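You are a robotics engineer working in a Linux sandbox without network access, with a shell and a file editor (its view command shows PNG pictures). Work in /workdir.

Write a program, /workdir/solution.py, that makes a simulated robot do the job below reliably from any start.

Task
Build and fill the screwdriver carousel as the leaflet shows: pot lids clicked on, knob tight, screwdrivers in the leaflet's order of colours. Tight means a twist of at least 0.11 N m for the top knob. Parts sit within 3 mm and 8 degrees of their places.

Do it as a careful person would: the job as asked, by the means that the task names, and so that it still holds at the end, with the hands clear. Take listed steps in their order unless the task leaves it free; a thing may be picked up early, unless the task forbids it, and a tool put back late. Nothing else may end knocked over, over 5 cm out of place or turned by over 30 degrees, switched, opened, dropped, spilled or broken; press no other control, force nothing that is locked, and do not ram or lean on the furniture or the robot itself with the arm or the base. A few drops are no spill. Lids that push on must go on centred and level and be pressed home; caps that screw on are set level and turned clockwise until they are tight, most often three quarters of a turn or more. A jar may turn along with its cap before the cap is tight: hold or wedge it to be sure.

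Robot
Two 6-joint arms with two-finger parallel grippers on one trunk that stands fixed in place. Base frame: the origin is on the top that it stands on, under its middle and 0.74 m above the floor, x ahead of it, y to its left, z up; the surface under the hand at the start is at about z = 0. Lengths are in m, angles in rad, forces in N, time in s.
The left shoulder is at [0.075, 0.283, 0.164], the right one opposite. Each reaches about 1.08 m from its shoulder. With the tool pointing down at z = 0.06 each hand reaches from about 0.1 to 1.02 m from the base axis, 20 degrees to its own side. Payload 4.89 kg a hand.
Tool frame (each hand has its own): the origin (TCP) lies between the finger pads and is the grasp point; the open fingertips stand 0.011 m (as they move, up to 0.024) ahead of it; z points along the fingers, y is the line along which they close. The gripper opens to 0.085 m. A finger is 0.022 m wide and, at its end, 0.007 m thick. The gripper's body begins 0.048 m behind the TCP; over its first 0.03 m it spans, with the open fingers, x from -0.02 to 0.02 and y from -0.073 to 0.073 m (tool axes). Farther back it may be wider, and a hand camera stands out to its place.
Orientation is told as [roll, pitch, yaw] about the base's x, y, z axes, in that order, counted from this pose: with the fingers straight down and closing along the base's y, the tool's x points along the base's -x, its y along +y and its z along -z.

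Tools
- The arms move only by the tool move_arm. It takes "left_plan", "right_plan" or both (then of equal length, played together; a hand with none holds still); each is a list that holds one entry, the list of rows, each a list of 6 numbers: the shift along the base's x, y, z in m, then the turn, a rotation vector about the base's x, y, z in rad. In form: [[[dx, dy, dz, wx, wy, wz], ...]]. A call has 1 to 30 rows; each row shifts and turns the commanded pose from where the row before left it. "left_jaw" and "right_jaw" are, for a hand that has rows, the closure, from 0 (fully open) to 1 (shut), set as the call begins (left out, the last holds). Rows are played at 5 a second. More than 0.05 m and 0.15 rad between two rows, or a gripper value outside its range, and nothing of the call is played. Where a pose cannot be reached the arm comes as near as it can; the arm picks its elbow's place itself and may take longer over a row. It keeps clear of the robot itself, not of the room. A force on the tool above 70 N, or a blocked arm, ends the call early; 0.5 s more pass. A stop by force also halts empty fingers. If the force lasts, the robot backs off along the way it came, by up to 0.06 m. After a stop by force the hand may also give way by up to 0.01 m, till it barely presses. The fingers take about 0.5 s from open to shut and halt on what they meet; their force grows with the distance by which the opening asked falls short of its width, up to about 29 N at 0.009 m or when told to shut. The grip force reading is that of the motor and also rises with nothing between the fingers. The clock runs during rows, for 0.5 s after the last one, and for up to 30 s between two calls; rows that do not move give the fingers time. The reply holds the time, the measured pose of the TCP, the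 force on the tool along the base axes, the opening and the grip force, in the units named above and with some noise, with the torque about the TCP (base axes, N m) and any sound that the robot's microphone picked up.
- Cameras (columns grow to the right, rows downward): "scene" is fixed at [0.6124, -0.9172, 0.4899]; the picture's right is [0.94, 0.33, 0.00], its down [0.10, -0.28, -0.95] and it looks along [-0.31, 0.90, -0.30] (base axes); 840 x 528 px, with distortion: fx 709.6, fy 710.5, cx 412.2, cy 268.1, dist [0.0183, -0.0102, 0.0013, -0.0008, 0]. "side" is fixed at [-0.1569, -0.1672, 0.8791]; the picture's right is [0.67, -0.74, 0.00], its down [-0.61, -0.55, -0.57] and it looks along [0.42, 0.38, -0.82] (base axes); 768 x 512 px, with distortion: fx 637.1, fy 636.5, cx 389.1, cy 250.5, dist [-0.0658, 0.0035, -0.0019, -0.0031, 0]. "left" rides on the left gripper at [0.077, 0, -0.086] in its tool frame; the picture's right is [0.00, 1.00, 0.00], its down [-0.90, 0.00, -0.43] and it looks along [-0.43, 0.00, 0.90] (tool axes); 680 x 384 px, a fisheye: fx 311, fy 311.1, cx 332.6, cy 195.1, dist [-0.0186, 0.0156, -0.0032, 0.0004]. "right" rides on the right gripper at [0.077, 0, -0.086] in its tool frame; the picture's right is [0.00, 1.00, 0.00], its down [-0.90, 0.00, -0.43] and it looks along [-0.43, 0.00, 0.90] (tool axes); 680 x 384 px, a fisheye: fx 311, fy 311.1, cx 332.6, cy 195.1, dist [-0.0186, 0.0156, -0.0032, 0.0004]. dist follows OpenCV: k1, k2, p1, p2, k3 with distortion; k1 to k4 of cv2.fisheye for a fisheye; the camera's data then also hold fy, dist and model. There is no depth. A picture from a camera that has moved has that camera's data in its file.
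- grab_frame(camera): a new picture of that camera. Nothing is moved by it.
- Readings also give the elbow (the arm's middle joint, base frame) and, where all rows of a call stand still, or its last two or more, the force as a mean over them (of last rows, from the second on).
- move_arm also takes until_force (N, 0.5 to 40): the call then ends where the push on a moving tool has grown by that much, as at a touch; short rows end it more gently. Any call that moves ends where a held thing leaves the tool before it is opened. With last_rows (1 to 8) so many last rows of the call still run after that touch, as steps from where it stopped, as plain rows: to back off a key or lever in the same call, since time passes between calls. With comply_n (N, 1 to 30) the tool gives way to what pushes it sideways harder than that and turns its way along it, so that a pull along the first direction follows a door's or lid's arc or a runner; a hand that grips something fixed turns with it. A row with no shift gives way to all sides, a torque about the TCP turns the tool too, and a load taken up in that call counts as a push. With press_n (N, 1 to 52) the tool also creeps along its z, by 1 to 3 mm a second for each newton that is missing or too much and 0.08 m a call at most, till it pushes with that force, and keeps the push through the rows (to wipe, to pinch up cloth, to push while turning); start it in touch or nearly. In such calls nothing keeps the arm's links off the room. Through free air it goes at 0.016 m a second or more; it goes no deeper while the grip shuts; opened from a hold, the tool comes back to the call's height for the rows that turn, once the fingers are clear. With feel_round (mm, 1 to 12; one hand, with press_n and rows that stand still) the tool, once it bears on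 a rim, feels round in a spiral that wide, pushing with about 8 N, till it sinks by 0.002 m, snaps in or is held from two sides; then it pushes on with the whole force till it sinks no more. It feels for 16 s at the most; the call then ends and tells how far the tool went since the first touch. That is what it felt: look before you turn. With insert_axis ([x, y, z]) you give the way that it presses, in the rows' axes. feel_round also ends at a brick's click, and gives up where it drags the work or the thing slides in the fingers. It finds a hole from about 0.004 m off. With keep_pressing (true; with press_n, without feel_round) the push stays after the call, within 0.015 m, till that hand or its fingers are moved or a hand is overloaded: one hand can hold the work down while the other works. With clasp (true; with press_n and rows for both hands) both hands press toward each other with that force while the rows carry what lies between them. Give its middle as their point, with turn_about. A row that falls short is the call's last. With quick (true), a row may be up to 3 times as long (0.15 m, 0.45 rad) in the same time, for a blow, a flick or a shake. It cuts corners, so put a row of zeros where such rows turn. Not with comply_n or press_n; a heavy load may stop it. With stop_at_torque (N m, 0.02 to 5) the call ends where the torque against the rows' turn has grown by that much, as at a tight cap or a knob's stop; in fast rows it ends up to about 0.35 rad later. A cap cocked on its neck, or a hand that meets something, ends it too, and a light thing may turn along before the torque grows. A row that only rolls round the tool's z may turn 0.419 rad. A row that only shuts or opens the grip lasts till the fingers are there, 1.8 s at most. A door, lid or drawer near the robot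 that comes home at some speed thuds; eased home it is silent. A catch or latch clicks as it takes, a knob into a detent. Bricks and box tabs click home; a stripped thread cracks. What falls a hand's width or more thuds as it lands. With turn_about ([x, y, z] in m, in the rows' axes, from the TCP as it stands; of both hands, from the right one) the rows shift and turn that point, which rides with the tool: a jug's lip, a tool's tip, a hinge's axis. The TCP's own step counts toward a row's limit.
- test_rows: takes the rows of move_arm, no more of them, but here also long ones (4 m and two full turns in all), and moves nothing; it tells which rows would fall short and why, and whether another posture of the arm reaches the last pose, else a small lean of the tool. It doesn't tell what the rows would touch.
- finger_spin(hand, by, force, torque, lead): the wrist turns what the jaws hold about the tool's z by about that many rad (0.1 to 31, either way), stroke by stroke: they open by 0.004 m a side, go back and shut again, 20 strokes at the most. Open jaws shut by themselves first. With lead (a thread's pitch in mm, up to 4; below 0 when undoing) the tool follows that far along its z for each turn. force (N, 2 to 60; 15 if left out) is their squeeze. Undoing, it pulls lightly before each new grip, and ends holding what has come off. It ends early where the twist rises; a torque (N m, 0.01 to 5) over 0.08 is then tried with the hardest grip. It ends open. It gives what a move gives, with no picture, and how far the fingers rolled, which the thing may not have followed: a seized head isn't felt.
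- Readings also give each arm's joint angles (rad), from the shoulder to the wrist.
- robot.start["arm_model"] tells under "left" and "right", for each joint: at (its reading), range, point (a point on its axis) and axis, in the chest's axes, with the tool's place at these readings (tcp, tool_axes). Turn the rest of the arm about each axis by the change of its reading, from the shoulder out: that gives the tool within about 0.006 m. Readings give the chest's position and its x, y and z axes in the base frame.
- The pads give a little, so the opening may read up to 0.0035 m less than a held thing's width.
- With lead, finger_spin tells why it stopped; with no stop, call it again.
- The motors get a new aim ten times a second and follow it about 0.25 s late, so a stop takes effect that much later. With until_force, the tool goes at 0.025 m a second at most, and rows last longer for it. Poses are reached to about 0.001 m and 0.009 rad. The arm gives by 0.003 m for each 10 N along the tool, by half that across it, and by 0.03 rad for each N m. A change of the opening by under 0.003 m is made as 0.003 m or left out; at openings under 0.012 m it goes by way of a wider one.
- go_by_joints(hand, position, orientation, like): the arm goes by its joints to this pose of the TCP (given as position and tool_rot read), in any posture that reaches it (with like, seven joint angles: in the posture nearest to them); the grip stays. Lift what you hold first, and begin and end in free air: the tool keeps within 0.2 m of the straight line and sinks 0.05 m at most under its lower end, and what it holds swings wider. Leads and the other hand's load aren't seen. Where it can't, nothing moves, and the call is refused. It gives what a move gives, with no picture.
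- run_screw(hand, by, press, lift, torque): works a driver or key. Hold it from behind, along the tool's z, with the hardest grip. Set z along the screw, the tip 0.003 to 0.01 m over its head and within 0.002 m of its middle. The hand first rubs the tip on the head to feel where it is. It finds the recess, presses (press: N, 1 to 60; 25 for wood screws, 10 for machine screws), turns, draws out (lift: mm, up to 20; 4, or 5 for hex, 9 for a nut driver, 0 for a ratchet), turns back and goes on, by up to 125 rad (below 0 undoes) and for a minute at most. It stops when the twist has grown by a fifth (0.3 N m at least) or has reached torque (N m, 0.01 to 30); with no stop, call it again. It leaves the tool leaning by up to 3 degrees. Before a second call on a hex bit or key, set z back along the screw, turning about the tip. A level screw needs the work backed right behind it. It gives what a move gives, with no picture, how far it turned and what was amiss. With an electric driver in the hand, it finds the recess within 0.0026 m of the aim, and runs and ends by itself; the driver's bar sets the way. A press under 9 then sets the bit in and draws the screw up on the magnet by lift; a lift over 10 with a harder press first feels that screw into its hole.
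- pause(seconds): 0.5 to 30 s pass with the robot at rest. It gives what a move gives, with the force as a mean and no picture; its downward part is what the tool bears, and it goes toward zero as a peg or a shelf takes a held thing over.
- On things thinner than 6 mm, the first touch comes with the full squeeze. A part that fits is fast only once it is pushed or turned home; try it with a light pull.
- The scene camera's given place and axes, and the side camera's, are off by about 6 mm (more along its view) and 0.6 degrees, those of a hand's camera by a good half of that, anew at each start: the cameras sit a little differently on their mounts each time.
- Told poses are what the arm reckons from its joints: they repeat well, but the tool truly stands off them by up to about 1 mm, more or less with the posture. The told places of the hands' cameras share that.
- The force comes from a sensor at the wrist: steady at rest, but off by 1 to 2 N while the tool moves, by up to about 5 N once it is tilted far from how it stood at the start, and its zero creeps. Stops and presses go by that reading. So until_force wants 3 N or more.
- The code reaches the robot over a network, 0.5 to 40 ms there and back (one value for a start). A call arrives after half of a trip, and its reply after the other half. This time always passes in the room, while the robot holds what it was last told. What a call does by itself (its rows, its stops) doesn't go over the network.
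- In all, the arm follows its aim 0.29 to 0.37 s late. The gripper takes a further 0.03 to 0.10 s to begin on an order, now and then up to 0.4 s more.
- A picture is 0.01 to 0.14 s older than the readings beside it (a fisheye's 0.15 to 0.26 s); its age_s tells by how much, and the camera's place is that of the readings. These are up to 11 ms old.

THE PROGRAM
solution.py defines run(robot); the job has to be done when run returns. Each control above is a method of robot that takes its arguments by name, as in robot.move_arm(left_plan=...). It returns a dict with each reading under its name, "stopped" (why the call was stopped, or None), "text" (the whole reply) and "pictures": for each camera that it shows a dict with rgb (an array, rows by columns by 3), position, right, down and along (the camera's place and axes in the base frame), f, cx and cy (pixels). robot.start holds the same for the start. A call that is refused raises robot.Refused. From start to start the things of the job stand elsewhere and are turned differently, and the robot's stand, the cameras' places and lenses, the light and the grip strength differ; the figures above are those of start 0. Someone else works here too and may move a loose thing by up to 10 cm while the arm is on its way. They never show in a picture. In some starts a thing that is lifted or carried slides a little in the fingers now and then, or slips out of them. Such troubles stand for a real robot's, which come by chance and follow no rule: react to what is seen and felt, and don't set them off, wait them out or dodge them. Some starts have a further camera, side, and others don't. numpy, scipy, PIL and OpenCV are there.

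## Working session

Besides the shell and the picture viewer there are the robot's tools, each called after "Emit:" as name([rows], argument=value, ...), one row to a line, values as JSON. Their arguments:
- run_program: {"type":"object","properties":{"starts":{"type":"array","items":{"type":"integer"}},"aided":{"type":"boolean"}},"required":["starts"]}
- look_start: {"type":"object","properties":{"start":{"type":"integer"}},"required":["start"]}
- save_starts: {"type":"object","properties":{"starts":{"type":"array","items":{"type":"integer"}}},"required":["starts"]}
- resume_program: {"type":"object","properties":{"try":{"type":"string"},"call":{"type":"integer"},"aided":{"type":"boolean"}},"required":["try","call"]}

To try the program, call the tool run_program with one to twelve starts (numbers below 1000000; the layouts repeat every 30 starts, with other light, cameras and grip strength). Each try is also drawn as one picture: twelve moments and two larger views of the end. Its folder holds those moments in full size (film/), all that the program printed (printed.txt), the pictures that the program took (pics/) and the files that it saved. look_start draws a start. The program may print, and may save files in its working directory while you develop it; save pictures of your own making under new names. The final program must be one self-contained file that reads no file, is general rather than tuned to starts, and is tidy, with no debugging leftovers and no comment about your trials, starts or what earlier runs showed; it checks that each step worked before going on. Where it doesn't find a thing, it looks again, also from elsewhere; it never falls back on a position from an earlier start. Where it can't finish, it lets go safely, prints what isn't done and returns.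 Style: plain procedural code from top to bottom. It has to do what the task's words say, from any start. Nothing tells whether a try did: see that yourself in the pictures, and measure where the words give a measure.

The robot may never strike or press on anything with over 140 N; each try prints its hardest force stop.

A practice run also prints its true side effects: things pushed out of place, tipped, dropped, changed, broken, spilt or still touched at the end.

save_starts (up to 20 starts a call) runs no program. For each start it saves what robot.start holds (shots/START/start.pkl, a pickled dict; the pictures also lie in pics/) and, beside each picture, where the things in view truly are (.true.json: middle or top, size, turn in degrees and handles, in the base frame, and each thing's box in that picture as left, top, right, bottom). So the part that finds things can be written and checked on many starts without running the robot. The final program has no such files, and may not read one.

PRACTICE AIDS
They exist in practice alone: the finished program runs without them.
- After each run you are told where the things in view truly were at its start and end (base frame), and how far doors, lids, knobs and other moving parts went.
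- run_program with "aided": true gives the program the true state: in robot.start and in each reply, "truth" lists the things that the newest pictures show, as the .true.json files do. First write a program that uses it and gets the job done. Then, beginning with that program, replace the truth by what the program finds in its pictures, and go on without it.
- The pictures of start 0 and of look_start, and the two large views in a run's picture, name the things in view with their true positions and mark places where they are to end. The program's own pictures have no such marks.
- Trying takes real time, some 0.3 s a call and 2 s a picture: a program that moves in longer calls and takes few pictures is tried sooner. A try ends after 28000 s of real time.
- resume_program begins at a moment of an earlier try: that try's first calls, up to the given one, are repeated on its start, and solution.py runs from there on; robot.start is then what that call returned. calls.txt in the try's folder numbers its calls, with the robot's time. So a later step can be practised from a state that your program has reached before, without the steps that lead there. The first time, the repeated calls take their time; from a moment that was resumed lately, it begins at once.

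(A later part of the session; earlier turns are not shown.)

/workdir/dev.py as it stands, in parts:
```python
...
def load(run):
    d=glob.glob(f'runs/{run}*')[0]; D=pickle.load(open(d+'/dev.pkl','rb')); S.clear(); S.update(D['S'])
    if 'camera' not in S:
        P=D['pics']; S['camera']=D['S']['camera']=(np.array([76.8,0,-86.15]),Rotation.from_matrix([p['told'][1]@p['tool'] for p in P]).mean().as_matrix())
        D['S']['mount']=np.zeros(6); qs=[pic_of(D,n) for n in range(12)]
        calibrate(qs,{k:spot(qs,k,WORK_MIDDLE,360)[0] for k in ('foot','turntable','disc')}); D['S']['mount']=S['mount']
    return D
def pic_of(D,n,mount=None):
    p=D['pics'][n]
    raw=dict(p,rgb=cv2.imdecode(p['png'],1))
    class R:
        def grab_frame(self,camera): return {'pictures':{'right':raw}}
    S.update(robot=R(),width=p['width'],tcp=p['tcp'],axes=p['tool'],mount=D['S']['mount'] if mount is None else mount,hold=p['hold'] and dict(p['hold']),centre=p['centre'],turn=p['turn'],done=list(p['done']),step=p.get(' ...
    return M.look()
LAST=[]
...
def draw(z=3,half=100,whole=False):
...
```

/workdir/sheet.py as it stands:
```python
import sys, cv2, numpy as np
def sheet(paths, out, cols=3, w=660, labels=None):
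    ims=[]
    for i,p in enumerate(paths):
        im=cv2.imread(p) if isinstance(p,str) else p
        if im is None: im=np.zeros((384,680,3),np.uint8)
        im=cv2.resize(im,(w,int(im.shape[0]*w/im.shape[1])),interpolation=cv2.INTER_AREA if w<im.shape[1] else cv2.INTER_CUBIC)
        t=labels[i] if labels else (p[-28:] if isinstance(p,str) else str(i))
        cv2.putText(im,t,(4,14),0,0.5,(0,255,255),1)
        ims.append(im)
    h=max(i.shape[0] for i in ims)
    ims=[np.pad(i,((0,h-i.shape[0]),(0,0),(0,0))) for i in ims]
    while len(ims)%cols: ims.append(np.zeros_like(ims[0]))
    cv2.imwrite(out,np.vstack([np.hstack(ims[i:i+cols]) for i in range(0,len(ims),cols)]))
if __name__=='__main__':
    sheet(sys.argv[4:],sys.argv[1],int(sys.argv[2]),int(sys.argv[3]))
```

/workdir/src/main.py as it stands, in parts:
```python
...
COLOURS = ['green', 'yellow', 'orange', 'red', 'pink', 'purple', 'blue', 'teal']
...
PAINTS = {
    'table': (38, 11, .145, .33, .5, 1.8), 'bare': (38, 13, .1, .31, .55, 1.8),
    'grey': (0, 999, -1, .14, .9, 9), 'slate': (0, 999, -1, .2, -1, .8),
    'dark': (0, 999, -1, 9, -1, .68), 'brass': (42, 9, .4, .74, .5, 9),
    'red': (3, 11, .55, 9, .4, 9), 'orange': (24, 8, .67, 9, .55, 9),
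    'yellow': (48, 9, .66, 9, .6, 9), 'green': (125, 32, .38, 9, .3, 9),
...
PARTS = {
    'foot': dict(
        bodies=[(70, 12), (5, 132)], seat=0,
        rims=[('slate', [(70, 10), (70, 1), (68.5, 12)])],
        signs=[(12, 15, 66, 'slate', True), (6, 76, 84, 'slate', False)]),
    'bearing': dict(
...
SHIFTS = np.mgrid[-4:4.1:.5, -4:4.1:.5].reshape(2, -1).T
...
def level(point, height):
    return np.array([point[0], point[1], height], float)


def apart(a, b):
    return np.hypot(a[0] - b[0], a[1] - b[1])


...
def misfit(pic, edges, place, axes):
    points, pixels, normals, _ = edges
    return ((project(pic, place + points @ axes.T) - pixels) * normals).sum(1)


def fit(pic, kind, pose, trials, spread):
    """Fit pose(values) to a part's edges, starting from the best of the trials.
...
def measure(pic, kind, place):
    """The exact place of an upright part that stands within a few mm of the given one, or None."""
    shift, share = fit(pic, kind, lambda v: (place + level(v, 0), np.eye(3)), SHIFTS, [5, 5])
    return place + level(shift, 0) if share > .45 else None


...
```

View /workdir/v/a.png

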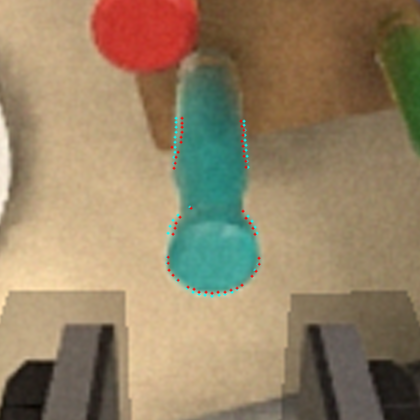

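```bash
cd /workdir && cat > sh.py <<'E'
import sys,glob,re,collections,numpy as np
R=collections.defaultdict(list); E=collections.defaultdict(list)
for f in sorted(sum((glob.glob('runs/%s*/log.txt'%a) for a in sys.argv[1:]),[])):
    for l in open(f):
        m=re.match(r'  measure (\w+) \[(.*?)\] -> (None|\[.*?\]) share ([\d.]+)(?: ERR \[(.*?)\])?',l)
        if not m: continue
        z=float(m[2].split()[2]); k=m[1] if m[1] in('bearing','turntable','pot','lid','column','disc','knob','foot') else 'driver'
        R[k,z>10].append(float(m[4]))
        if m[5]: E[k,z>10].append(np.hypot(*map(float,m[5].split())))
for k in sorted(R):
    a=np.array(R[k]); e=np.array(E[k] or [0]); print(k,len(a),'share p5 %.2f p50 %.2f'%tuple(np.percentile(a,[5,50])),'low',sorted(a[a<.52].tolist())[:12],'err p50 %.1f p95 %.1f max %.1f'%(*np.percentile(e,[50,95]),e.max()))
E
python3 sh.py 017 018
```

```text
('bearing', False) 10 share p5 0.36 p50 0.72 low [0.27, 0.48] err p50 0.5 p95 1.1 max 1.2
('column', False) 19 share p5 0.55 p50 0.64 low [0.49] err p50 0.8 p95 1.2 max 1.9
('disc', False) 7 share p5 0.52 p50 0.69 low [0.48] err p50 0.8 p95 2.4 max 2.8
('disc', True) 246 share p5 0.41 p50 0.70 low [0.25, 0.29, 0.3, 0.34, 0.34, 0.34, 0.35, 0.38, 0.39, 0.4, 0.41, 0.41] err p50 0.6 p95 2.8 max 3.1
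('driver', False) 126 share p5 0.59 p50 0.80 low [0.42] err p50 0.4 p95 0.9 max 1.1
('foot', False) 28 share p5 0.54 p50 0.95 low [0.5] err p50 0.6 p95 1.5 max 2.0
('knob', False) 21 share p5 0.26 p50 0.90 low [0.0, 0.26] err p50 0.0 p95 0.0 max 0.0
('lid', False) 23 share p5 0.67 p50 0.74 low [] err p50 0.0 p95 0.0 max 0.0
('lid', True) 26 share p5 0.52 p50 0.63 low [0.26] err p50 0.0 p95 0.0 max 0.0
('pot', False) 27 share p5 0.66 p50 0.79 low [0.0] err p50 0.6 p95 1.1 max 1.1
('pot', True) 50 share p5 0.64 p50 0.85 low [0.29, 0.37] err p50 0.6 p95 1.3 max 1.7
('turntable', False) 12 share p5 0.06 p50 0.76 low [0.05, 0.07] err p50 0.7 p95 0.9 max 1.0
('turntable', True) 177 share p5 0.55 p50 0.85 low [0.0, 0.46, 0.5, 0.5, 0.51, 0.51, 0.51] err p50 0.6 p95 1.3 max 1.6
```

```bash
cd /workdir && cat > t4.py <<'E'
from dev import *
ims=[];L=[];res=[]
for r in ('3','5','7','8','10','22','4'):
    D=load('017_start'+r); E=[]
    for p in D['pics']:
        if p['step'] in COLOURS and not p['hold'] and p['tcp'][2]<165:
            t=[t for t in p['truth'] if t['name'].startswith(p['step'])]
            if t and apart(np.array(t[0]['centre'])*1e3,p['tcp'])<40:
                q=pic_of(D,p['n']); P=measure(q,p['step'],np.r_[t[0]['centre'][:2],.006]*1e3)
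                if P is not None: e=LAST[0][1]; m=misfit(q,e,P,np.eye(3)); res.append((np.median(m[e[0][:,2]>90]),np.median(m[e[0][:,2]<90])))
        t=[t for t in p['truth'] if t['name']=='holder disc' and t['foot_top_z'][0]>.09]
        if t and p['step'] in COLOURS+['knob'] and apart(p['tcp'],p['centre'])<70 and len(E)<14:
            q=pic_of(D,p['n']); P=np.r_[t[0]['centre'][:2],.096]*1e3; v,sh=fit(q,'disc',lambda v:(P+level(v,0),np.eye(3)),SHIFTS,[5,5]); E.append((np.linalg.norm(v),sh,draw(2,150),p['n']))
    print(r,*['%.1f/%.0f'%(e[0],100*e[1]) for e in E]); w=max(E,key=lambda e:e[0]); ims.append(w[2]); L.append('%s %d %.1f'%(r,w[3],w[0]))
print(np.nanmean(res,0),np.nanstd(res,0))
o=np.argsort([-float(l.split()[2]) for l in L])[:3]; sheet([ims[i] for i in o],'v/a.png',3,500,[L[i] for i in o])
E
python3 t4.py
```

```text
3 0.6/79 0.8/96 0.2/100 1.4/62 0.2/99 0.1/94 1.3/78 0.2/87 0.5/87 0.8/80 0.4/78 0.3/79 0.4/85 0.7/72
5 0.3/87 0.5/92 0.6/100 2.3/66 0.2/100 0.7/93 0.7/84 0.3/88 0.5/88 0.2/72 0.7/81 0.4/81 0.6/75 0.6/82
7 0.3/100 0.5/89 0.4/88 0.4/100 0.3/100 0.2/70 0.4/100 2.6/61 0.2/100 0.1/72 0.3/100 2.7/54 0.3/100 2.6/58
8 0.9/48 0.4/86 0.1/100 1.9/69 0.4/93 0.7/93 2.0/71 1.1/88 0.7/88 1.0/83 0.6/76 0.6/79 0.3/74 0.3/72
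10 0.8/92 0.7/64 0.7/60 0.9/100 0.4/100 2.6/71 1.9/80 0.6/100 2.5/69 1.8/73 0.4/100 1.7/73 2.1/69 0.8/100
22 0.7/96 0.7/100 1.3/98 1.2/72 1.4/94 1.2/93 1.3/79 0.3/85 0.4/77 0.3/65 1.2/74 1.3/60 1.3/60 1.1/64
4 1.2/35 1.2/51 0.5/68 1.8/39 0.4/70 2.1/45 0.6/52 1.7/59 0.5/38 1.7/60 0.4/69 2.0/43 0.5/30 1.9/57
[0.15 0.02] [0.18 0.33]
```

View /workdir/v/a.png

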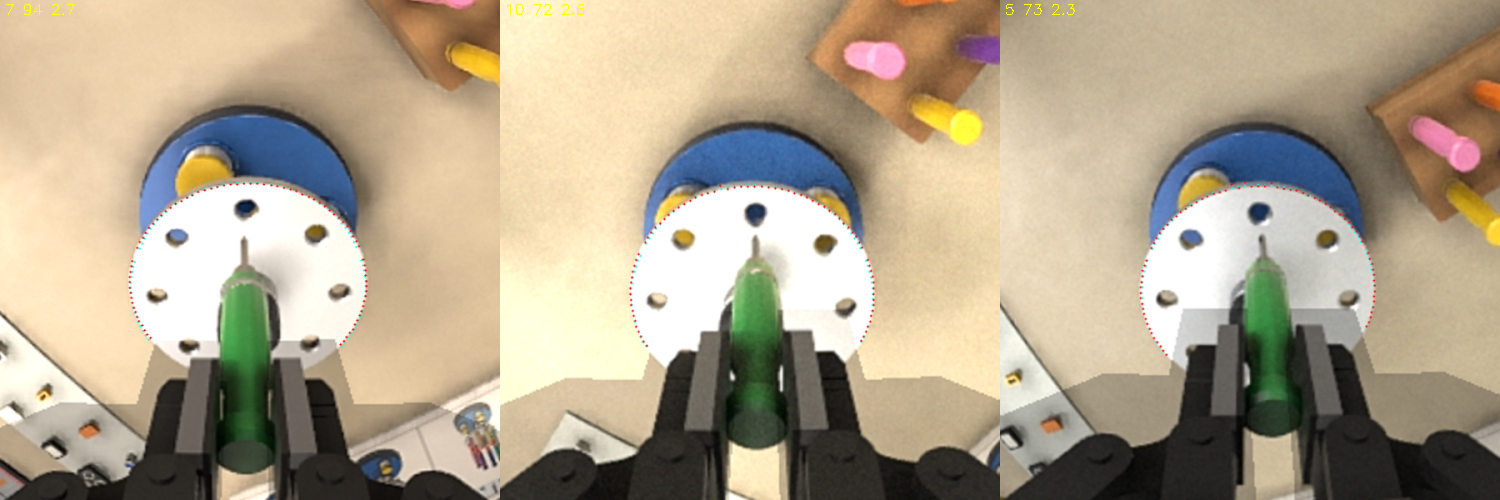

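```bash
cd /workdir && cat > t4.py <<'E'
from dev import *
import collections
PAINTS['pale']=(0,999,-1,.14,.6,9)
OPT={'old':[('grey', [(58, 8), (58, 0)])],'top':[('grey',[(57.8,8)])],'top pale':[('pale',[(57.8,8)])],'both':[('pale',[(57.8,8)]),('pale',[(58,7.5),(58,.3)])],'both none':[('pale',[(57.8,8)]),(None,[(58,7.5),(58,.3)])],
 'holes':[('pale',[(57.8,8)]),('pale',[(58,7.5),(58,.3)]),('pale',[(57.8,8)])]}
R=collections.defaultdict(list)
for r in ('3','5','7','8','10','22','4'):
    D=load('017_start'+r); n=0
    for p in D['pics']:
        t=[t for t in p['truth'] if t['name']=='holder disc']
        if not t: continue
        P=np.r_[t[0]['centre'][:2],t[0]['foot_top_z'][0]]*1e3
        if apart(p['tcp'],P)<75 and not(p['hold'] and p['step']=='disc') and n<22:
            q=pic_of(D,p['n']); n+=1
            for k,v in OPT.items():
                PARTS['disc']['rims']=v; e,sh=fit(q,'disc',lambda v:(P+level(v,0),np.eye(3)),SHIFTS,[5,5]); R[k].append((np.linalg.norm(e),sh))
for k,v in R.items():
    v=np.array(v); print(k,len(v),'err',np.percentile(v[:,0],[50,90,100]),'share',np.percentile(v[:,1],[0,5,20,50]))
E
python3 t4.py
```

```text
old 154 err [0.74 2.1  4.42] share [0.3  0.47 0.62 0.78]
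top 154 err [0.62 1.19 2.52] share [0.3  0.47 0.6  0.79]
top pale 154 err [0.63 1.21 2.52] share [0.4  0.49 0.62 0.8 ]
both 154 err [0.64 1.13 2.62] share [0.25 0.51 0.62 0.75]
both none 154 err [0.63 1.13 2.62] share [0.31 0.51 0.63 0.78]
holes 154 err [0.62 1.1  2.59] share [0.3  0.51 0.62 0.77]
```

```bash
cd /workdir && wc -l src/main.py src/tail.py && sed -n 1,330p src/main.py
```

```text
 1066 src/main.py
  101 src/tail.py
 1167 total
"""Build and fill the screwdriver carousel with the right arm and its hand camera.

Lengths are in mm and angles in degrees, save where they go to or come from the robot.
The hand's orientation is a heading (where its camera looks) and a tilt (fingers forward).
A part's place is the middle of its underside.
"""
from contextlib import suppress
from itertools import product

import cv2
import numpy as np
from scipy.optimize import least_squares
from scipy.spatial.transform import Rotation

# The leaflet's order, which runs counter-clockwise as seen from above.
COLOURS = ['green', 'yellow', 'orange', 'red', 'pink', 'purple', 'blue', 'teal']
STEPS = ['bearing', 'turntable'] + 3 * ['pot'] + 3 * ['lid'] + ['column', 'disc', 'knob'] + COLOURS

# Hue and its span, lowest and highest saturation, lowest and highest value,
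# in a picture that is balanced on the table's colour.
PAINTS = {
    'table': (38, 11, .145, .33, .5, 1.8), 'bare': (38, 13, .1, .31, .55, 1.8),
    'grey': (0, 999, -1, .14, .9, 9), 'slate': (0, 999, -1, .2, -1, .8),
    'dark': (0, 999, -1, 9, -1, .68), 'brass': (42, 9, .4, .74, .5, 9),
    'red': (3, 11, .55, 9, .4, 9), 'orange': (24, 8, .67, 9, .55, 9),
    'yellow': (48, 9, .66, 9, .6, 9), 'green': (125, 32, .38, 9, .3, 9),
    'teal': (180, 20, .42, 9, .35, 9), 'blue': (226, 22, .35, 9, .35, 9),
    'purple': (276, 22, .35, 9, .35, 9), 'pink': (336, 19, .3, .56, .65, 9),
}

# bodies: cylinders (radius, height); width: where it is gripped; low: the fingertips' height on it;
# seat: its height in the carousel; entry: the height at which it first meets its seat;
# rims: round outlines, each the paint inside it and its circles (radius, height);
# flanks: straight outlines (paint, radius, lowest and highest height);
# signs: rings (height, inner radius, outer radius, paint, whether that paint is wanted there).
PARTS = {
    'foot': dict(
        bodies=[(70, 12), (5, 132)], seat=0,
        rims=[('slate', [(70, 10), (70, 1), (68.5, 12)])],
        signs=[(12, 15, 66, 'slate', True), (6, 76, 84, 'slate', False)]),
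    'bearing': dict(
        bodies=[(17, 9)], width=34, low=1, seat=12, entry=132,
        rims=[(None, [(17, 8.5), (17, .5)]), (None, [(16.7, 9)]), ('dark', [(5.8, 9)])],
        signs=[(9, 8, 15, 'brass', True), (9, 0, 3.5, 'dark', True), (4, 22, 26, 'bare', True)]),
    'turntable': dict(
        bodies=[(68, 8), (14, 26)], width=28, low=9, seat=21, entry=132,
        rims=[('blue', [(68, 4), (68, 0)])],
        signs=[(4, 20, 65, 'blue', True), (2, 73, 81, 'blue', False)]),
    'pot': dict(
        bodies=[(14, 24)], width=28, low=6, seat=25, entry=29,
        rims=[('dark', [(10.1, 24)]), (None, [(14, 14), (14, .5), (12.5, 24)])],
        signs=[(24, 10.5, 13, 'grey', True), (24, 0, 8, 'dark', True), (12, 23, 27, 'bare', True)]),
    'lid': dict(
        bodies=[(15.3, 9)], width=30.6, low=2, seat=45, entry=49,
        rims=[(None, [(15.3, 8.5), (15.3, .5)]), (None, [(15, 9)])],
        signs=[(9, 5, 13, 'yellow', True), (9, 0, 5, 'yellow', True), (4, 20, 24, 'bare', True)]),
    'column': dict(
        bodies=[(11, 49)], width=22, low=24, seat=47, entry=132,
        rims=[('dark', [(5.3, 49)]), (None, [(11, 48.5), (11, .5)]), (None, [(10.7, 49)])],
        signs=[(49, 6.5, 10, 'grey', True), (49, 0, 3.5, 'dark', True), (49, 13, 16, 'dark', False),
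               (24, 0, 6, 'dark', False), (0, 24, 30, 'bare', True)]),
    'disc': dict(
        bodies=[(58, 8), (14, 20)], width=28, low=10, seat=96, entry=132,
        rims=[('grey', [(58, 8), (58, 0)])],
        signs=[(8, 18, 38, 'grey', True), (8, 51, 56, 'grey', True), (4, 64, 72, 'grey', False)]),
    'knob': dict(
        bodies=[(14, 19)], width=28, low=3, seat=123, entry=132,
        rims=[('dark', [(14, 17), (14, 1), (12, 19)])],
        signs=[(17, 0, 11, 'dark', True), (3, 0, 11, 'dark', True), (9, 22, 26, 'bare', True)]),
}
PARTS.update({colour: dict(
    bodies=[(7.5, 108)], width=15, low=81, seat=66, entry=104, rest=6,
    rims=[(colour, [(7.5, 106), (7.5, 101), (6.4, 108)])], flanks=[(colour, 6.9, 52, 80)],
    signs=[(108, 0, 6, colour, True), (78, 0, 4, colour, True), (50, 0, 4, colour, True),
           (108, 10, 14, colour, False)]) for colour in COLOURS})
# The seats on the two plates: their orbit, the radii of their edges, their count, and the edges' contrast.
SEATS = {'turntable': (44, (14.7, 17.2), 3, .15), 'disc': (45, (4.5,), 8, .3)}

DOWN = np.diag([-1., 1, -1])
UP = np.array([0., 0, 1])
WORK_MIDDLE = np.array([310., 190, 0])
SHIFTS = np.mgrid[-4:4.1:.5, -4:4.1:.5].reshape(2, -1).T
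SLIDES = np.mgrid[-5:5.1:.5, -.7:.8:.7, -12:2.1:1].reshape(3, -1).T
S = {}


# ---------------------------------------------------------------- moving

def unit(angle):
    angle = np.radians(angle)
    return np.stack([np.cos(angle), np.sin(angle), 0 * angle], -1)


def bearing_of(vector):
    return np.degrees(np.arctan2(vector[1], vector[0]))


def wrap(angle, period=360):
    return (angle + period / 2) % period - period / 2


def lean(heading, tilt):
    return Rotation.from_euler('ZY', [heading, -tilt], degrees=True).as_matrix() @ DOWN


def level(point, height):
    return np.array([point[0], point[1], height], float)


def apart(a, b):
    return np.hypot(a[0] - b[0], a[1] - b[1])


def fingertip(width):
    """How far the fingertips stand ahead of the TCP at an opening."""
    return 11 + 57.15 * (np.sqrt(1 - (width / 114.3 - .092) ** 2) - .759)


def wrist(tcp, axes):
    """The right arm's three wrist housings, its swing, and how much reach it has to spare."""
    centre = tcp - 242 * axes[:, 2]
    swing = bearing_of(centre - S['shoulder']) - np.degrees(np.arcsin(134 / max(apart(centre, S['shoulder']), 134)))
    side = unit(swing + 90)
    link = np.cross(axes[:, 2], side)
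    middle = centre - 100 * link / np.linalg.norm(link)
    first = middle - 127 * side
    return np.array([centre, middle, first]), swing, 790 - np.linalg.norm(first - S['shoulder'])


def record(reply):
    S['reply'] = reply
    S['tcp'] = 1000 * np.array(reply['right_position'])
    S['axes'] = Rotation.from_euler('xyz', reply['right_tool_rot']).as_matrix() @ DOWN
    S['force'] = np.array(reply.get('right_mean force', reply['right_contact_force']))
    S['width'] = 1000 * reply['right_width']
    S['snapped'] |= any(line.startswith('heard') and 'snap' in line for line in reply['text'].split('\n'))


def take_aim():
    """Take the measured pose for the commanded one."""
    S['aim'], S['aim_axes'] = S['tcp'], S['axes']
    swing = wrist(S['tcp'], S['axes'])[1]
    S['heading'] = swing + wrap(bearing_of(S['axes'][:, 1]) - 90 - swing)
    S['tilt'] = np.degrees(np.arcsin(S['axes'][:, 2] @ unit(S['heading'])))


def row(shift, start_axes, end_axes):
    return [float(value) for value in np.r_[shift / 1000, Rotation.from_matrix(end_axes @ start_axes.T).as_rotvec()]]


def move(to, heading=None, tilt=None, width=None, step=40, touch=None):
    """Go straight to a pose. With touch (N), stop at a contact and return False."""
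    heading = S['heading'] if heading is None else heading
    tilt = S['tilt'] if tilt is None else tilt
    way = to - S['aim']
    if width is None and np.linalg.norm(way) + abs(heading - S['heading']) + abs(tilt - S['tilt']) < .25:
        return True
    count = int(max(np.linalg.norm(way) / step, np.hypot(heading - S['heading'], tilt - S['tilt']) / 7.5)) + 1
    poses = [S['aim_axes']] + [lean(*angles) for angles in
                               np.linspace([S['heading'], S['tilt']], [heading, tilt], count + 1)[1:]]
    rows = [row(way / count, a, b) for a, b in zip(poses, poses[1:])] + 2 * [6 * [0.]]
    options = {} if touch is None else {'until_force': touch}
    if width is not None:
        options['right_jaw'] = 1 - width / 85
    for first in range(0, len(rows), 30):
        record(S['robot'].move_arm(right_plan=[rows[first:first + 30]], **options))
        stopped = S['reply']['stopped']
        if stopped and "row's line" in stopped:
            S['aim'] = S['aim'] + way * ((S['tcp'] - S['aim']) @ way) / (way @ way)
            S['aim_axes'] = poses[-1]
            return False
        if stopped:
            take_aim()
            raise RuntimeError(stopped)
    S['aim'], S['aim_axes'], S['heading'], S['tilt'] = np.array(to, float), poses[-1], heading, tilt
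    if np.linalg.norm(S['force']) < 2.5:
        if np.linalg.norm(S['tcp'] - to) > 6:
            take_aim()
            raise RuntimeError('the arm fell short')
        S['aim'] += .3 * (S['tcp'] - S['aim'])
    return True


def set_jaws(width):
    record(S['robot'].move_arm(right_plan=[3 * [6 * [0.]]], right_jaw=1 - width / 85))


def sink(height):
    """Go straight down to a height or till the tool rests on something; tell whether it got there."""
    free = S['force'][2]
    while S['aim'][2] > height + .5 and not move(level(S['aim'], height), step=5, touch=4):
        for _ in range(2):
            move(level(S['aim'], max(S['aim'][2] - 1.5, height)))
            if S['force'][2] - free > 2.5:
                return False
    return True


def rise(height):
    if height > S['aim'][2]:
        move(level(S['aim'], height), step=15)


def travel(to, heading, tilt, width=None):
    """Go to a pose above the work; the hand turns over the carousel, where it has room."""
    rise(min(to[2], clear_height()))
    if abs(heading - S['heading']) + abs(tilt - S['tilt']) > 3:
        hub = level(S['centre'], max(to[2], clear_height()))
        if apart(S['aim'], hub) > 70:
            move(hub, width=width)
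        move(hub, heading, tilt, width)
    move(to, heading, tilt, width)


def clear_height():
    """The TCP's height at which the hand and its load pass over all the parts."""
    tallest = 174 if COLOURS[0] in S['done'] else 136
    load = -(lean(0, S['hold']['tilt']) @ S['hold']['offset'])[2] if S['hold'] else 28
    return tallest + load + 14


def park_left_arm():
    """Raise the left arm and swing it aside, along a path of joint angles."""
    model = S['robot'].start['arm_model']['left']
    waypoints = [S['reply']['left_joint angles'], [0, 0, 0, .4, .4, np.pi / 2, 0], [1.2, 0, 0, .3, .3, np.pi / 2, 0]]
    poses = []
    for start, end in zip(waypoints, waypoints[1:]):
        for angles in np.linspace(start, end, int(np.abs(np.subtract(end, start)).max() / .06) + 2):
            tcp, axes = np.array(model['tcp']), np.eye(3)
            for joint in reversed(range(7)):
                turn = Rotation.from_rotvec(np.array(model['axis'][joint]) * (angles[joint] - model['at'][joint]))
                tcp = turn.apply(tcp - model['point'][joint]) + model['point'][joint]
                axes = turn.as_matrix() @ axes
            poses.append((1000 * tcp, axes))
    rows = [row(b[0] - a[0], a[1], b[1]) for a, b in zip(poses, poses[1:])]
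    for first in range(0, len(rows), 30):
        record(S['robot'].move_arm(left_plan=[rows[first:first + 30]]))
    if S['reply']['left_position'][2] < .5:
        raise RuntimeError('the left arm is in the way')


# ---------------------------------------------------------------- seeing

def project(pic, points):
    seen = (points - pic['eye']) @ pic['axes'].T
    radius = np.hypot(seen[..., 0], seen[..., 1]) + 1e-9
    angle = np.arctan2(radius, seen[..., 2])
    scale = angle * np.polyval([*pic['dist'][::-1], 1], angle * angle) / radius
    return np.stack([pic['f'] * scale * seen[..., 0] + pic['cx'], pic['fy'] * scale * seen[..., 1] + pic['cy']], -1)


def sample(image, pixels):
    flat = pixels.reshape(-1, pixels.shape[-2], 2).astype(np.float32)
    return cv2.remap(image, flat, None, cv2.INTER_LINEAR).reshape(pixels.shape[:-1] + image.shape[2:])


def remount(pic, mount):
    """Reckon a picture's camera pose from the tool's, with a correcting shift and turn of the mount."""
    eye, axes = S['camera']
    pic['eye'] = pic['tcp'] + pic['tool'] @ (eye + mount[:3])
    pic['axes'] = Rotation.from_rotvec(mount[3:6], degrees=True).as_matrix() @ axes @ pic['tool'].T


def grid(middle, half, step):
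    offsets = np.arange(-round(half / step), round(half / step) + 1) * step
    return middle + np.stack([*np.meshgrid(offsets, offsets), np.zeros(2 * offsets.shape)], -1)


def unhidden(pic):
    """A mask of the pixels that lie inside the lens and are not covered by the fingers."""
    rows, columns = np.indices(pic['rgb'].shape[:2])
    mask = (np.hypot(columns - pic['cx'], rows - pic['cy']) < 1.03 * pic['f']) & (rows > 1) & (rows < len(rows) - 19)
    mask = mask.astype(np.float32)
    half, tip = pic['width'] / 2, fingertip(pic['width'])
    pad = [(12.5, half + y, tip + z) for y in (-1.5, 15) for z in (2, -40)]
    links = [(21, half - 1.5, tip - 37), (21, half + 26, tip - 37), (21, 75, -50), (21, 75, -70), (21, 4, -50)]
    for side in (-1, 1):
        for corners in (pad, links):
            points = np.array([(x * face, y * side, z) for x, y, z in corners for face in (-1, 1)])
            outline = project(pic, pic['tcp'] + points @ pic['tool'].T)
            cv2.fillConvexPoly(mask, cv2.convexHull(outline.round().astype(np.int32)), 0)
    return mask


def table_colour(pic, image):
    """The commonest colour in the work area."""
    pixels = project(pic, grid(WORK_MIDDLE, 230, 10))
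    colours = sample(image, pixels)[sample(pic['clear'], pixels) > .99] + 1
    alike = np.ptp(np.log(colours / colours[::20, None]), axis=2) < .09
    return np.median(colours[alike[alike.sum(1).argmax()]], 0)


def look():
    pic = dict(S['robot'].grab_frame(camera='right')['pictures']['right'],
               width=S['width'], tcp=S['tcp'], tool=S['axes'], paints={})
    remount(pic, S['mount'])
    pic['clear'] = unhidden(pic)
    image = cv2.GaussianBlur(pic['rgb'].astype(np.float32), (0, 0), .7)
    if S['table'] is None:
        S['table'] = table_colour(pic, image)
    pic['image'] = image / S['table']
    return pic


def likeness(pic, paint):
    """How much each pixel looks like a paint, from 0 to 1."""
    if paint not in pic['paints']:
        hue, span, pale, rich, dim, bright = PAINTS[paint]
        h, s, v = cv2.split(cv2.cvtColor(pic['image'] / np.float32([.91, .98, 1.11]), cv2.COLOR_RGB2HSV))
        margins = [(span - abs(wrap(h - hue))) / 6, (s - pale) / .06, (rich - s) / .06, (v - dim) / .15, (bright - v) / .15]
        pic['paints'][paint] = np.clip(np.minimum.reduce(margins) + .5, 0, 1)
    return pic['paints'][paint]


def peak(places, scores, middle, half, avoid):
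    """The place with the highest score within a square and outside some circles, and that score."""
    scores = scores * (np.abs(places - middle)[..., :2].max(2) <= half)
    for x, y, radius in avoid:
        scores[np.hypot(places[..., 0] - x, places[..., 1] - y) < radius] = 0
    best = np.unravel_index(scores.argmax(), scores.shape)
    return places[best], scores[best]


def spot(pics, kind, middle, half, avoid=()):
    """The upright part's likeliest place within a square, by its colours, and a score of about 0 to 1."""
    signs = PARTS[kind]['signs']
    rim = max(sign[2] for sign in signs)
    step = 4 if rim > 50 else 1.5
    places = grid(middle, half + rim, step)
    scores = np.ones((len(pics),) + places.shape[:2], np.float32)
```

```bash
cd /workdir && sed -n 330,720p src/main.py
```

```text
    scores = np.ones((len(pics),) + places.shape[:2], np.float32)
    for height, inner, outer, paint, wanted in signs:
        radius = np.linalg.norm(grid(0, outer, step), axis=2)
        ring = np.float32((radius >= inner) & (radius <= outer))
        ring /= ring.sum()
        for score, pic in zip(scores, pics):
            pixels = project(pic, places + height * UP)
            clear, match = sample(pic['clear'], pixels), sample(likeness(pic, paint), pixels)
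            share = cv2.filter2D(clear * (match if wanted else 1 - match), -1, ring)
            score *= np.maximum(share / np.maximum(cv2.filter2D(clear, -1, ring), .7) - .2, 0) / .8
    return peak(places, np.sort(scores, 0)[-3:].mean(0), middle, half, avoid)


def spot_fallen(pics, kind, middle, half, avoid):
    """The likeliest middle of a grey part that lies on its side, the bearing of its axis, and a score up to 1."""
    radius, length = PARTS[kind]['bodies'][0]
    places, around = grid(level(middle, radius), half + 36, 1.5), grid(0, 36, 1.5)
    grey, views = 0, 0
    for pic in pics:
        pixels = project(pic, places)
        seen = sample(pic['clear'], pixels) * (np.linalg.norm(places - pic['eye'], axis=2) < 1.2 * pic['eye'][2])
        grey, views = grey + seen * sample(likeness(pic, 'grey'), pixels), views + seen
    grey = np.where(views > .5, grey / np.maximum(views, .5), .5)
    choices = []
    for angle in range(0, 180, 4):
        beyond = np.maximum(abs(around @ unit(angle)) - length / 2, abs(around @ unit(angle + 90)) - radius)
        inside, outside = beyond < 0, (beyond > 0) & (beyond < 6)
        scores = cv2.filter2D(grey, -1, inside / inside.sum() - outside / outside.sum())
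        place, score = peak(places, scores, middle, half, avoid)
        choices.append((place, angle, score))
    return max(choices, key=lambda choice: choice[2])


def outward(tangents, spokes):
    normals = tangents[:, ::-1] * [1, -1] / np.linalg.norm(tangents, axis=1, keepdims=True)
    return normals * np.sign((normals * spokes).sum())


def outlines(pic, kind, place, axes):
    """For each of a part's outlines: the paint inside it, its visible points in the part's frame, and their normals."""
    for paint, circles in PARTS[kind]['rims']:
        count = int(np.clip(circles[0][0] * 3, 36, 120))
        each = np.arange(count)
        points = np.array([radius * unit(each * 360 / count) + height * UP for radius, height in circles])
        pixels = project(pic, place + points @ axes.T)
        normals = outward(np.roll(pixels[0], 1, 0) - np.roll(pixels[0], -1, 0), pixels[0] - pixels[0].mean(0))
        yield paint, points[(pixels * normals).sum(2).argmax(0), each], normals
    for (paint, radius, low, high), side in product(PARTS[kind].get('flanks', []), (-90, 90)):
        middles = np.arange(low, high, 2.)[:, None] * UP
        points = middles + radius * unit(bearing_of((pic['eye'] - place) @ axes) + side)
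        inner, pixels = (project(pic, place + line @ axes.T) for line in (middles, points))
        yield paint, points, outward(np.gradient(pixels, axis=0), pixels - inner)


def edge_at(pic, paint, pixels, normals):
    """The contrast across these pixels, and how much it looks like an edge of that paint (0 to 1)."""
    inner, outer = sample(pic['image'], pixels - normals), sample(pic['image'], pixels + normals)
    contrast = np.linalg.norm(inner - outer, axis=-1)
    relative = contrast / (.3 + (inner + outer).mean(-1) / 2)
    inside = sample(likeness(pic, paint), pixels - 2.5 * normals) if paint else 1
    return contrast, relative / (relative + .2) * (.25 + .75 * inside) * sample(pic['clear'], pixels)


def trace(pic, kind, place, axes, reach):
    """Search for edges along a part's outlines, so many pixels to either side.

    Returns the outline points in the part's frame, the edges' pixels and normals, and how many points are in view.
    """
    found, visible = [], 0
    steps = np.arange(-reach - .5, reach + .6, .5)
    for paint, points, normals in outlines(pic, kind, place, axes):
        pixels, each = project(pic, place + points @ axes.T), np.arange(len(points))
        lines = pixels[:, None] + steps[:, None] * normals[:, None]
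        contrast, strength = edge_at(pic, paint, lines, normals[:, None])
        strength = strength[:, 1:-1] * (contrast[:, 1:-1] >= np.maximum(contrast[:, :-2], contrast[:, 2:]))
        best = strength.argmax(1)
        before, at, after = (contrast[each, best + shift] for shift in range(3))
        offsets = steps[best + 1] + .25 * np.clip((before - after) / np.minimum(before - 2 * at + after, -1e-6), -1, 1)
        clear = sample(pic['clear'], lines).min(1) > .99
        keep = clear & (strength[each, best] > .27)
        visible += clear.sum()
        found.append((points[keep], (pixels + offsets[:, None] * normals)[keep], normals[keep]))
    return [np.concatenate(column) for column in zip(*found)] + [visible]


def misfit(pic, edges, place, axes):
    points, pixels, normals, _ = edges
    return ((project(pic, place + points @ axes.T) - pixels) * normals).sum(1)


def fit(pic, kind, pose, trials, spread):
    """Fit pose(values) to a part's edges, starting from the best of the trials.

    The values are expected near zero, with the given spread. Returns them and the share of the outline that fits.
    """
    score = 0
    for paint, points, normals in outlines(pic, kind, *pose(0 * trials[0])):
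        still, *shifted = (project(pic, place + points @ axes.T)
                           for place, axes in map(pose, np.eye(len(spread) + 1)[:, 1:]))
        score += edge_at(pic, paint, still + np.tensordot(trials, shifted - still, 1), normals)[1].sum(1)
    values = trials[(score - .3 * ((trials / spread) ** 2).sum(1)).argmax()]
    for _ in range(2):
        edges = trace(pic, kind, *pose(values), 2)
        if len(edges[0]) < 8:
            return values, 0
        values = least_squares(lambda v: np.r_[misfit(pic, edges, *pose(v)), .3 * v / spread], values,
                               loss='cauchy', f_scale=.5, max_nfev=15).x
    return values, (abs(misfit(pic, edges, *pose(values))) < .8).sum() / max(edges[3], 20)


def measure(pic, kind, place):
    """The exact place of an upright part that stands within a few mm of the given one, or None."""
    shift, share = fit(pic, kind, lambda v: (place + level(v, 0), np.eye(3)), SHIFTS, [5, 5])
    return place + level(shift, 0) if share > .45 else None


def pattern_turn(pic, centre, orbit, radii, count, cap):
    """The turn of so many equal circles that lie evenly round a centre, by the contrast across them."""
    turns = np.arange(0, 360, .25)
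    middles, ring = centre + orbit * unit(turns)[:, None], unit(np.arange(0, 360, 7.5))
    score = 0
    for radius in radii:
        inner, outer = (project(pic, middles + (radius + side) * ring) for side in (-.7, .7))
        contrast = np.linalg.norm(sample(pic['image'], inner) - sample(pic['image'], outer), axis=2)
        score += (np.minimum(contrast, cap) * sample(pic['clear'], inner) * sample(pic['clear'], outer)).mean(1)
    return turns[score.reshape(count, -1).sum(0).argmax()]


def presence(pic, kind, place):
    """How much of a part's first sign shows at a place, from 0 to 1."""
    height, inner, outer, paint, _ = PARTS[kind]['signs'][0]
    ring = np.linspace(inner, outer, 4)[:, None, None] * unit(np.arange(0, 360, 15))
    pixels = project(pic, place + height * UP + ring)
    clear = sample(pic['clear'], pixels)
    return (clear * sample(likeness(pic, paint), pixels)).mean() / max(clear.mean(), .3)


def calibrate(pics, places):
    """Find how the camera sits on the hand from the big round parts' rims in many pictures."""
    kinds = list(places)
    values = np.r_[S['mount'], np.ravel([places[kind][:2] for kind in kinds])]
    weights = np.r_[3 * [1 / 4], 3 * [1 / .4], 2 * len(kinds) * [0]]

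    def errors(trial):
        for pic in pics:
            remount(pic, trial)
        centres = trial[6:].reshape(-1, 2)
        return np.concatenate([misfit(pic, edges, level(centres[index], 0), np.eye(3))
                               for pic, index, edges in sightings] + [trial * weights])

    for reach in (8, 5, 3, 2, 2):
        sightings = [(pic, index, trace(pic, kinds[index], level(centre, 0), np.eye(3), reach))
                     for pic in pics for index, centre in enumerate(values[6:].reshape(-1, 2))
                     if apart(pic['eye'], centre) < 220]
        values = least_squares(errors, values, loss='cauchy', f_scale=reach / 5, max_nfev=10).x
        residual = np.median(abs(errors(values)))
    S['mount'] = values[:6]
    for pic in pics:
        pic['clear'] = unhidden(pic)
    return level(values[6:], 0), residual


# ---------------------------------------------------------------- finding

def view_from(eye, heading, tilt):
    """Take a picture with the camera at this point, or as near to it as the arm reaches."""
    axes = lean(heading, tilt)
    tcp = eye - axes @ S['camera'][0]
    while wrist(tcp, axes)[2] < 0:
        tcp = tcp + 10 * unit(bearing_of(S['shoulder'] - tcp))
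    while min(apart(tcp, post) - post[2] for post in S['fixed']) < 100:
        tcp = tcp + 10 * unit(bearing_of(WORK_MIDDLE - tcp))
    with suppress(RuntimeError):
        travel(tcp, heading, tilt, None if S['hold'] else 85)
    return look()


def survey(heading, tilt):
    """Pictures of the whole work area from above."""
    eyes = [(430, -40), (170, -40), (170, 110), (430, 110), (430, 260), (200, 260), (240, 400), (420, 400)]
    return [view_from(level(eye, 360), heading, tilt) for eye in eyes]


def footprints(thing):
    """Circles in which a thing cannot stand, because another or the robot is there."""
    others = [(*other['place'][:2], PARTS[other['kind']]['bodies'][0][0] + 4)
              for other in S['loose'] if other is not thing and other['place'] is not None]
    return others + [(*S['centre'][:2], 75)] + [(x, y, radius + 10) for x, y, radius, _ in S['fixed']]


def find(pics, thing, middle, half, least):
    """Look for a thing on the table and note its place; tell whether it was found."""
    place, score = spot(pics, thing['kind'], level(middle, PARTS[thing['kind']].get('rest', 0)), half, footprints(thing))
    if score > least:
        thing.update(place=place, lies=None)
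        if thing['kind'] in COLOURS:
            S['block'][thing['kind']] = place
    return score > least


def find_fallen(pics, thing, middle, half):
    """Look for a thing that lies on its side; note its middle and the bearing of its top end."""
    if thing['kind'] not in ('column', 'pot'):
        return False
    place, angle, score = spot_fallen(pics, thing['kind'], middle, half, footprints(thing))
    if score > .55:
        expected = bearing_of(place - middle) if thing['lies'] is None else thing['lies']
        thing.update(place=place, lies=expected + wrap(angle - expected, 180))
    return score > .55


def search(thing):
    """Look for a thing that is not at its place: round where it last was, then everywhere from three sides."""
    if thing['place'] is not None:
        last, thing['place'] = thing['place'], None
        eyes = [.75 * last + .25 * WORK_MIDDLE + 70 * unit(angle) for angle in (0, 120, 240)]
        pics = [view_from(level(eye, 360), -80, -15) for eye in eyes]
        if find(pics, thing, last, 140, .45) or find_fallen(pics, thing, last, 140):
            return
    for heading, tilt in ((-80, -15), (70, 0), (170, -10)):
        pics = survey(heading, tilt)
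        if find(pics, thing, WORK_MIDDLE, 360, .3) or find_fallen(pics, thing, WORK_MIDDLE, 360):
            return
    raise LookupError('it was not found')


def refresh(pic):
    """Follow the loose things that have left their places; tell whether any has."""
    moved = False
    for thing in S['loose']:
        if thing['place'] is not None and apart(thing['place'], pic['tcp']) < 200:
            if spot([pic], thing['kind'], thing['place'], 6)[1] < .2:
                moved |= find([pic], thing, thing['place'], 120, .65)
    return moved


def map_surroundings(pics):
    """Posts (x, y, radius, height) for all that is neither bare table nor a part; wide things count as tall."""
    places = grid(WORK_MIDDLE, 450, 10)
    bare, views = 0, 0
    for pic in pics:
        pixels = project(pic, places)
        seen = sample(pic['clear'], pixels) * (np.linalg.norm(places - pic['eye'], axis=2) < 1.8 * pic['eye'][2])
        bare, views = bare + seen * sample(likeness(pic, 'table'), pixels), views + seen
    taken = bare < .4 * views
    for x, y, radius in footprints(None) + [(*place[:2], 45) for place in S['block'].values()]:
        taken &= np.hypot(places[..., 0] - x, places[..., 1] - y) > radius + 15
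    depth = 10 * cv2.distanceTransform(taken.astype(np.uint8), cv2.DIST_L2, 3)
    near_edge = taken & (depth < 80)
    return np.c_[places[near_edge][:, :2], np.full(near_edge.sum(), 5), 5 * depth[near_edge] - 25]


def camera_on_hand(pic):
    """The told place and axes of a picture's camera in the tool's frame."""
    left, _, right = np.linalg.svd([pic['right'], pic['down'], pic['along']])
    return (1000 * np.array(pic['position']) - S['tcp']) @ S['axes'], left @ right @ S['axes']


def get_bearings():
    """Survey the table, calibrate the camera round the foot, and find the parts."""
    S['camera'] = camera_on_hand(S['robot'].start['pictures']['right'])
    pics = []
    for heading, tilt in ((-80, -15), (70, 0), (170, -10)):
        pics += survey(heading, tilt)
        robot_itself = [(x, y, radius + 60) for x, y, radius, _ in S['fixed']]
        spots = {kind: spot(pics, kind, WORK_MIDDLE, 360, robot_itself) for kind in ('foot', 'turntable', 'disc')}
        if spots['foot'][1] < .4:
            continue
        S['centre'] = spots['foot'][0]
        for angle in (-60, 30, 120, 210):
            pics.append(view_from(S['centre'] - 35 * unit(angle) + 262 * UP, angle, 0))
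        S['centre'], residual = calibrate(pics, {kind: place for kind, (place, score) in spots.items() if score > .4})
        if residual < .5:
            break
    else:
        raise RuntimeError('the foot was not found')
    for kind in ['turntable', 'disc'] + COLOURS + ['column'] + 3 * ['pot'] + 3 * ['lid'] + ['bearing', 'knob']:
        S['loose'].append({'kind': kind, 'place': None, 'lies': None})
        find(pics, S['loose'][-1], WORK_MIDDLE, 360, .25)
    S['surroundings'] = map_surroundings(pics)


def count_round(pic, kinds, count):
    """Keep the numbering of a plate's seats in step with the parts in them, however far the plate has spun."""
    scores = [sum(presence(pic, kind, socket(kind, index + shift)) for kind, index in fitted() if kind in kinds)
              + .7 * (shift == 0) for shift in range(count)]
    S['turn'] += 360 / count * np.argmax(scores)


def see_carousel(pic):
    """Measure where the carousel stands, by its uppermost round plate, and how that plate is turned."""
    there = ['foot'] + S['done'] + ([] if S['hold'] else [S['step']])
    plates = [kind for kind in ('disc', 'turntable', 'foot') if kind in there]
    plates = plates[:2] if plates[0] == S['step'] else plates[:1]
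    for moved, kind in product((False, True), plates):
        place, score = level(S['centre'], PARTS[kind]['seat']), 1
        if moved:
            place, score = spot([pic], kind, place, 130)
        place = measure(pic, kind, place) if score > .15 else None
        if place is not None:
            break
    else:
        return False
    S['centre'] = level(place, 0)
    if kind != 'foot':
        orbit, radii, count, cap = SEATS[kind]
        spin = wrap(pattern_turn(pic, place + 8 * UP, orbit, radii, count, cap) - S['turn'], 360 / count)
        S['turn'] += spin
        if moved or abs(spin) > 6:
            count_round(pic, COLOURS if kind == 'disc' else ['lid' if 'lid' in S['done'] else 'pot'], count)
    return True


def carousel_views():
    """Pictures in which the carousel was measured: from above, then from higher up and from other sides."""
    heading, tilt = S['heading'], S['tilt'] if S['hold'] else np.clip(S['tilt'], 0, 10)
    for height, heading in ((0, heading), (60, heading), (60, 70), (60, 180), (60, -40)):
        ahead = (55 - 2 * tilt) * unit(heading)
        if S['hold'] and S['step'] in SEATS:
            ahead += min((120 * unit(heading + side) for side in (-90, 90)), key=lambda aside: aside[1] - aside[0])
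        travel(level(S['centre'] + ahead, clear_height() + height), heading, tilt)
        pic = look()
        if see_carousel(pic):
            yield pic


# ---------------------------------------------------------------- planning

def hand_spheres(width):
    """The hand as spheres (x, y, z, radius) in the tool's frame."""
    half, tip = width / 2, fingertip(width)
    finger = [(x, half + 6.5, tip - back, 6.5) for x in (-5, 5) for back in (6, 18, 30)]
    finger += [(x, y, z, 10) for x in (-8, 8)
               for y, z in ((half + 10, -20), (half + 26, -33), (half / 2 + 45, -52), (59, -72))]
    finger += [(0, 25, -68, 20)]
    body = [(0, 0, -68, 20), (0, 0, -125, 38), (0, 0, -170, 38), (-44, 0, -100, 15), (55, 0, -110, 14), (85, 0, -105, 22)]
    return np.array(finger + [(x, -y, z, radius) for x, y, z, radius in finger] + body)


def socket(kind, index):
    """Where a part belongs in the carousel; the index counts the seats or the holes."""
    place = level(S['centre'], PARTS[kind]['seat'])
    if kind in ('pot', 'lid'):
        return place + 44 * unit(S['turn'] + 120 * index)
    if kind in COLOURS:
        return place + 45 * unit(S['turn'] + 45 * index)
    return place


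def fitted():
    """The parts in the carousel, each with the number of its seat."""
    return [(kind, COLOURS.index(kind) if kind in COLOURS else S['done'][:step].count(kind))
            for step, kind in enumerate(S['done'])]


def posts(skip=None):
    """The parts, the screwdrivers' block and the robot's own bases as posts (x, y, radius, height)."""
    standing = [(thing['kind'], thing['place']) for thing in S['loose'] if thing is not skip and thing['place'] is not None]
    standing += [(kind, socket(kind, index)) for kind, index in fitted()] + [('foot', S['centre'])]
    parts = [(*place[:2], radius, place[2] + height) for kind, place in standing for radius, height in PARTS[kind]['bodies']]
    return np.array(parts + [(*place[:2], 31, 44) for place in S['block'].values()] + S['fixed'])


def gaps(spheres, cylinders):
    """For each post, the gap to the nearest sphere."""
    out = np.linalg.norm(spheres[:, None, :2] - cylinders[:, :2], axis=2) - cylinders[:, 2]
    above = spheres[:, None, 2] - cylinders[:, 3]
    distance = np.hypot(np.maximum(out, 0), np.maximum(above, 0)) + np.minimum(np.maximum(out, above), 0)
    return (distance - spheres[:, None, 3]).min(0)


def plan(place, offsets, width, top, skip=None, liked=None, headings=range(-100, 245, 5)):
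    """The cost, heading and tilt of the pose with most room for the hand at a place and on the way up to a height.

    offsets gives, for each tilt on offer, the way from the TCP to the place in the tool's frame.
    """
    hand, known = hand_spheres(width), posts(skip)
    vague = S['surroundings'][np.linalg.norm(S['surroundings'][:, :2] - place[:2], axis=1) < 300]
    liked = wrist(place, DOWN)[1] if liked is None else liked
    choices = []
    for (tilt, offset), heading in product(offsets.items(), headings):
        heading = 72 + wrap(heading - 72)
        axes = lean(heading, tilt)
        tcp = place - axes @ offset
        cost = .4 * abs(tilt) + .03 * abs(wrap(heading - liked))
        cost += 300 * sum(abs(heading - a) < 25 and tilt == b for a, b in S['failed'])
        for pose in (tcp, level(tcp, top), level(S['centre'], top)):
            housings, swing, spare = wrist(pose, axes)
            cost += 200 * max(-spare, 0) + 200 * max(abs(heading - swing) - 163, 0)
            spheres = np.r_[np.c_[pose + hand[:, :3] @ axes.T, hand[:, 3]], np.c_[housings, 3 * [60]]]
            cost += (np.maximum(10 - gaps(spheres, known), 0) ** 2).sum()
```

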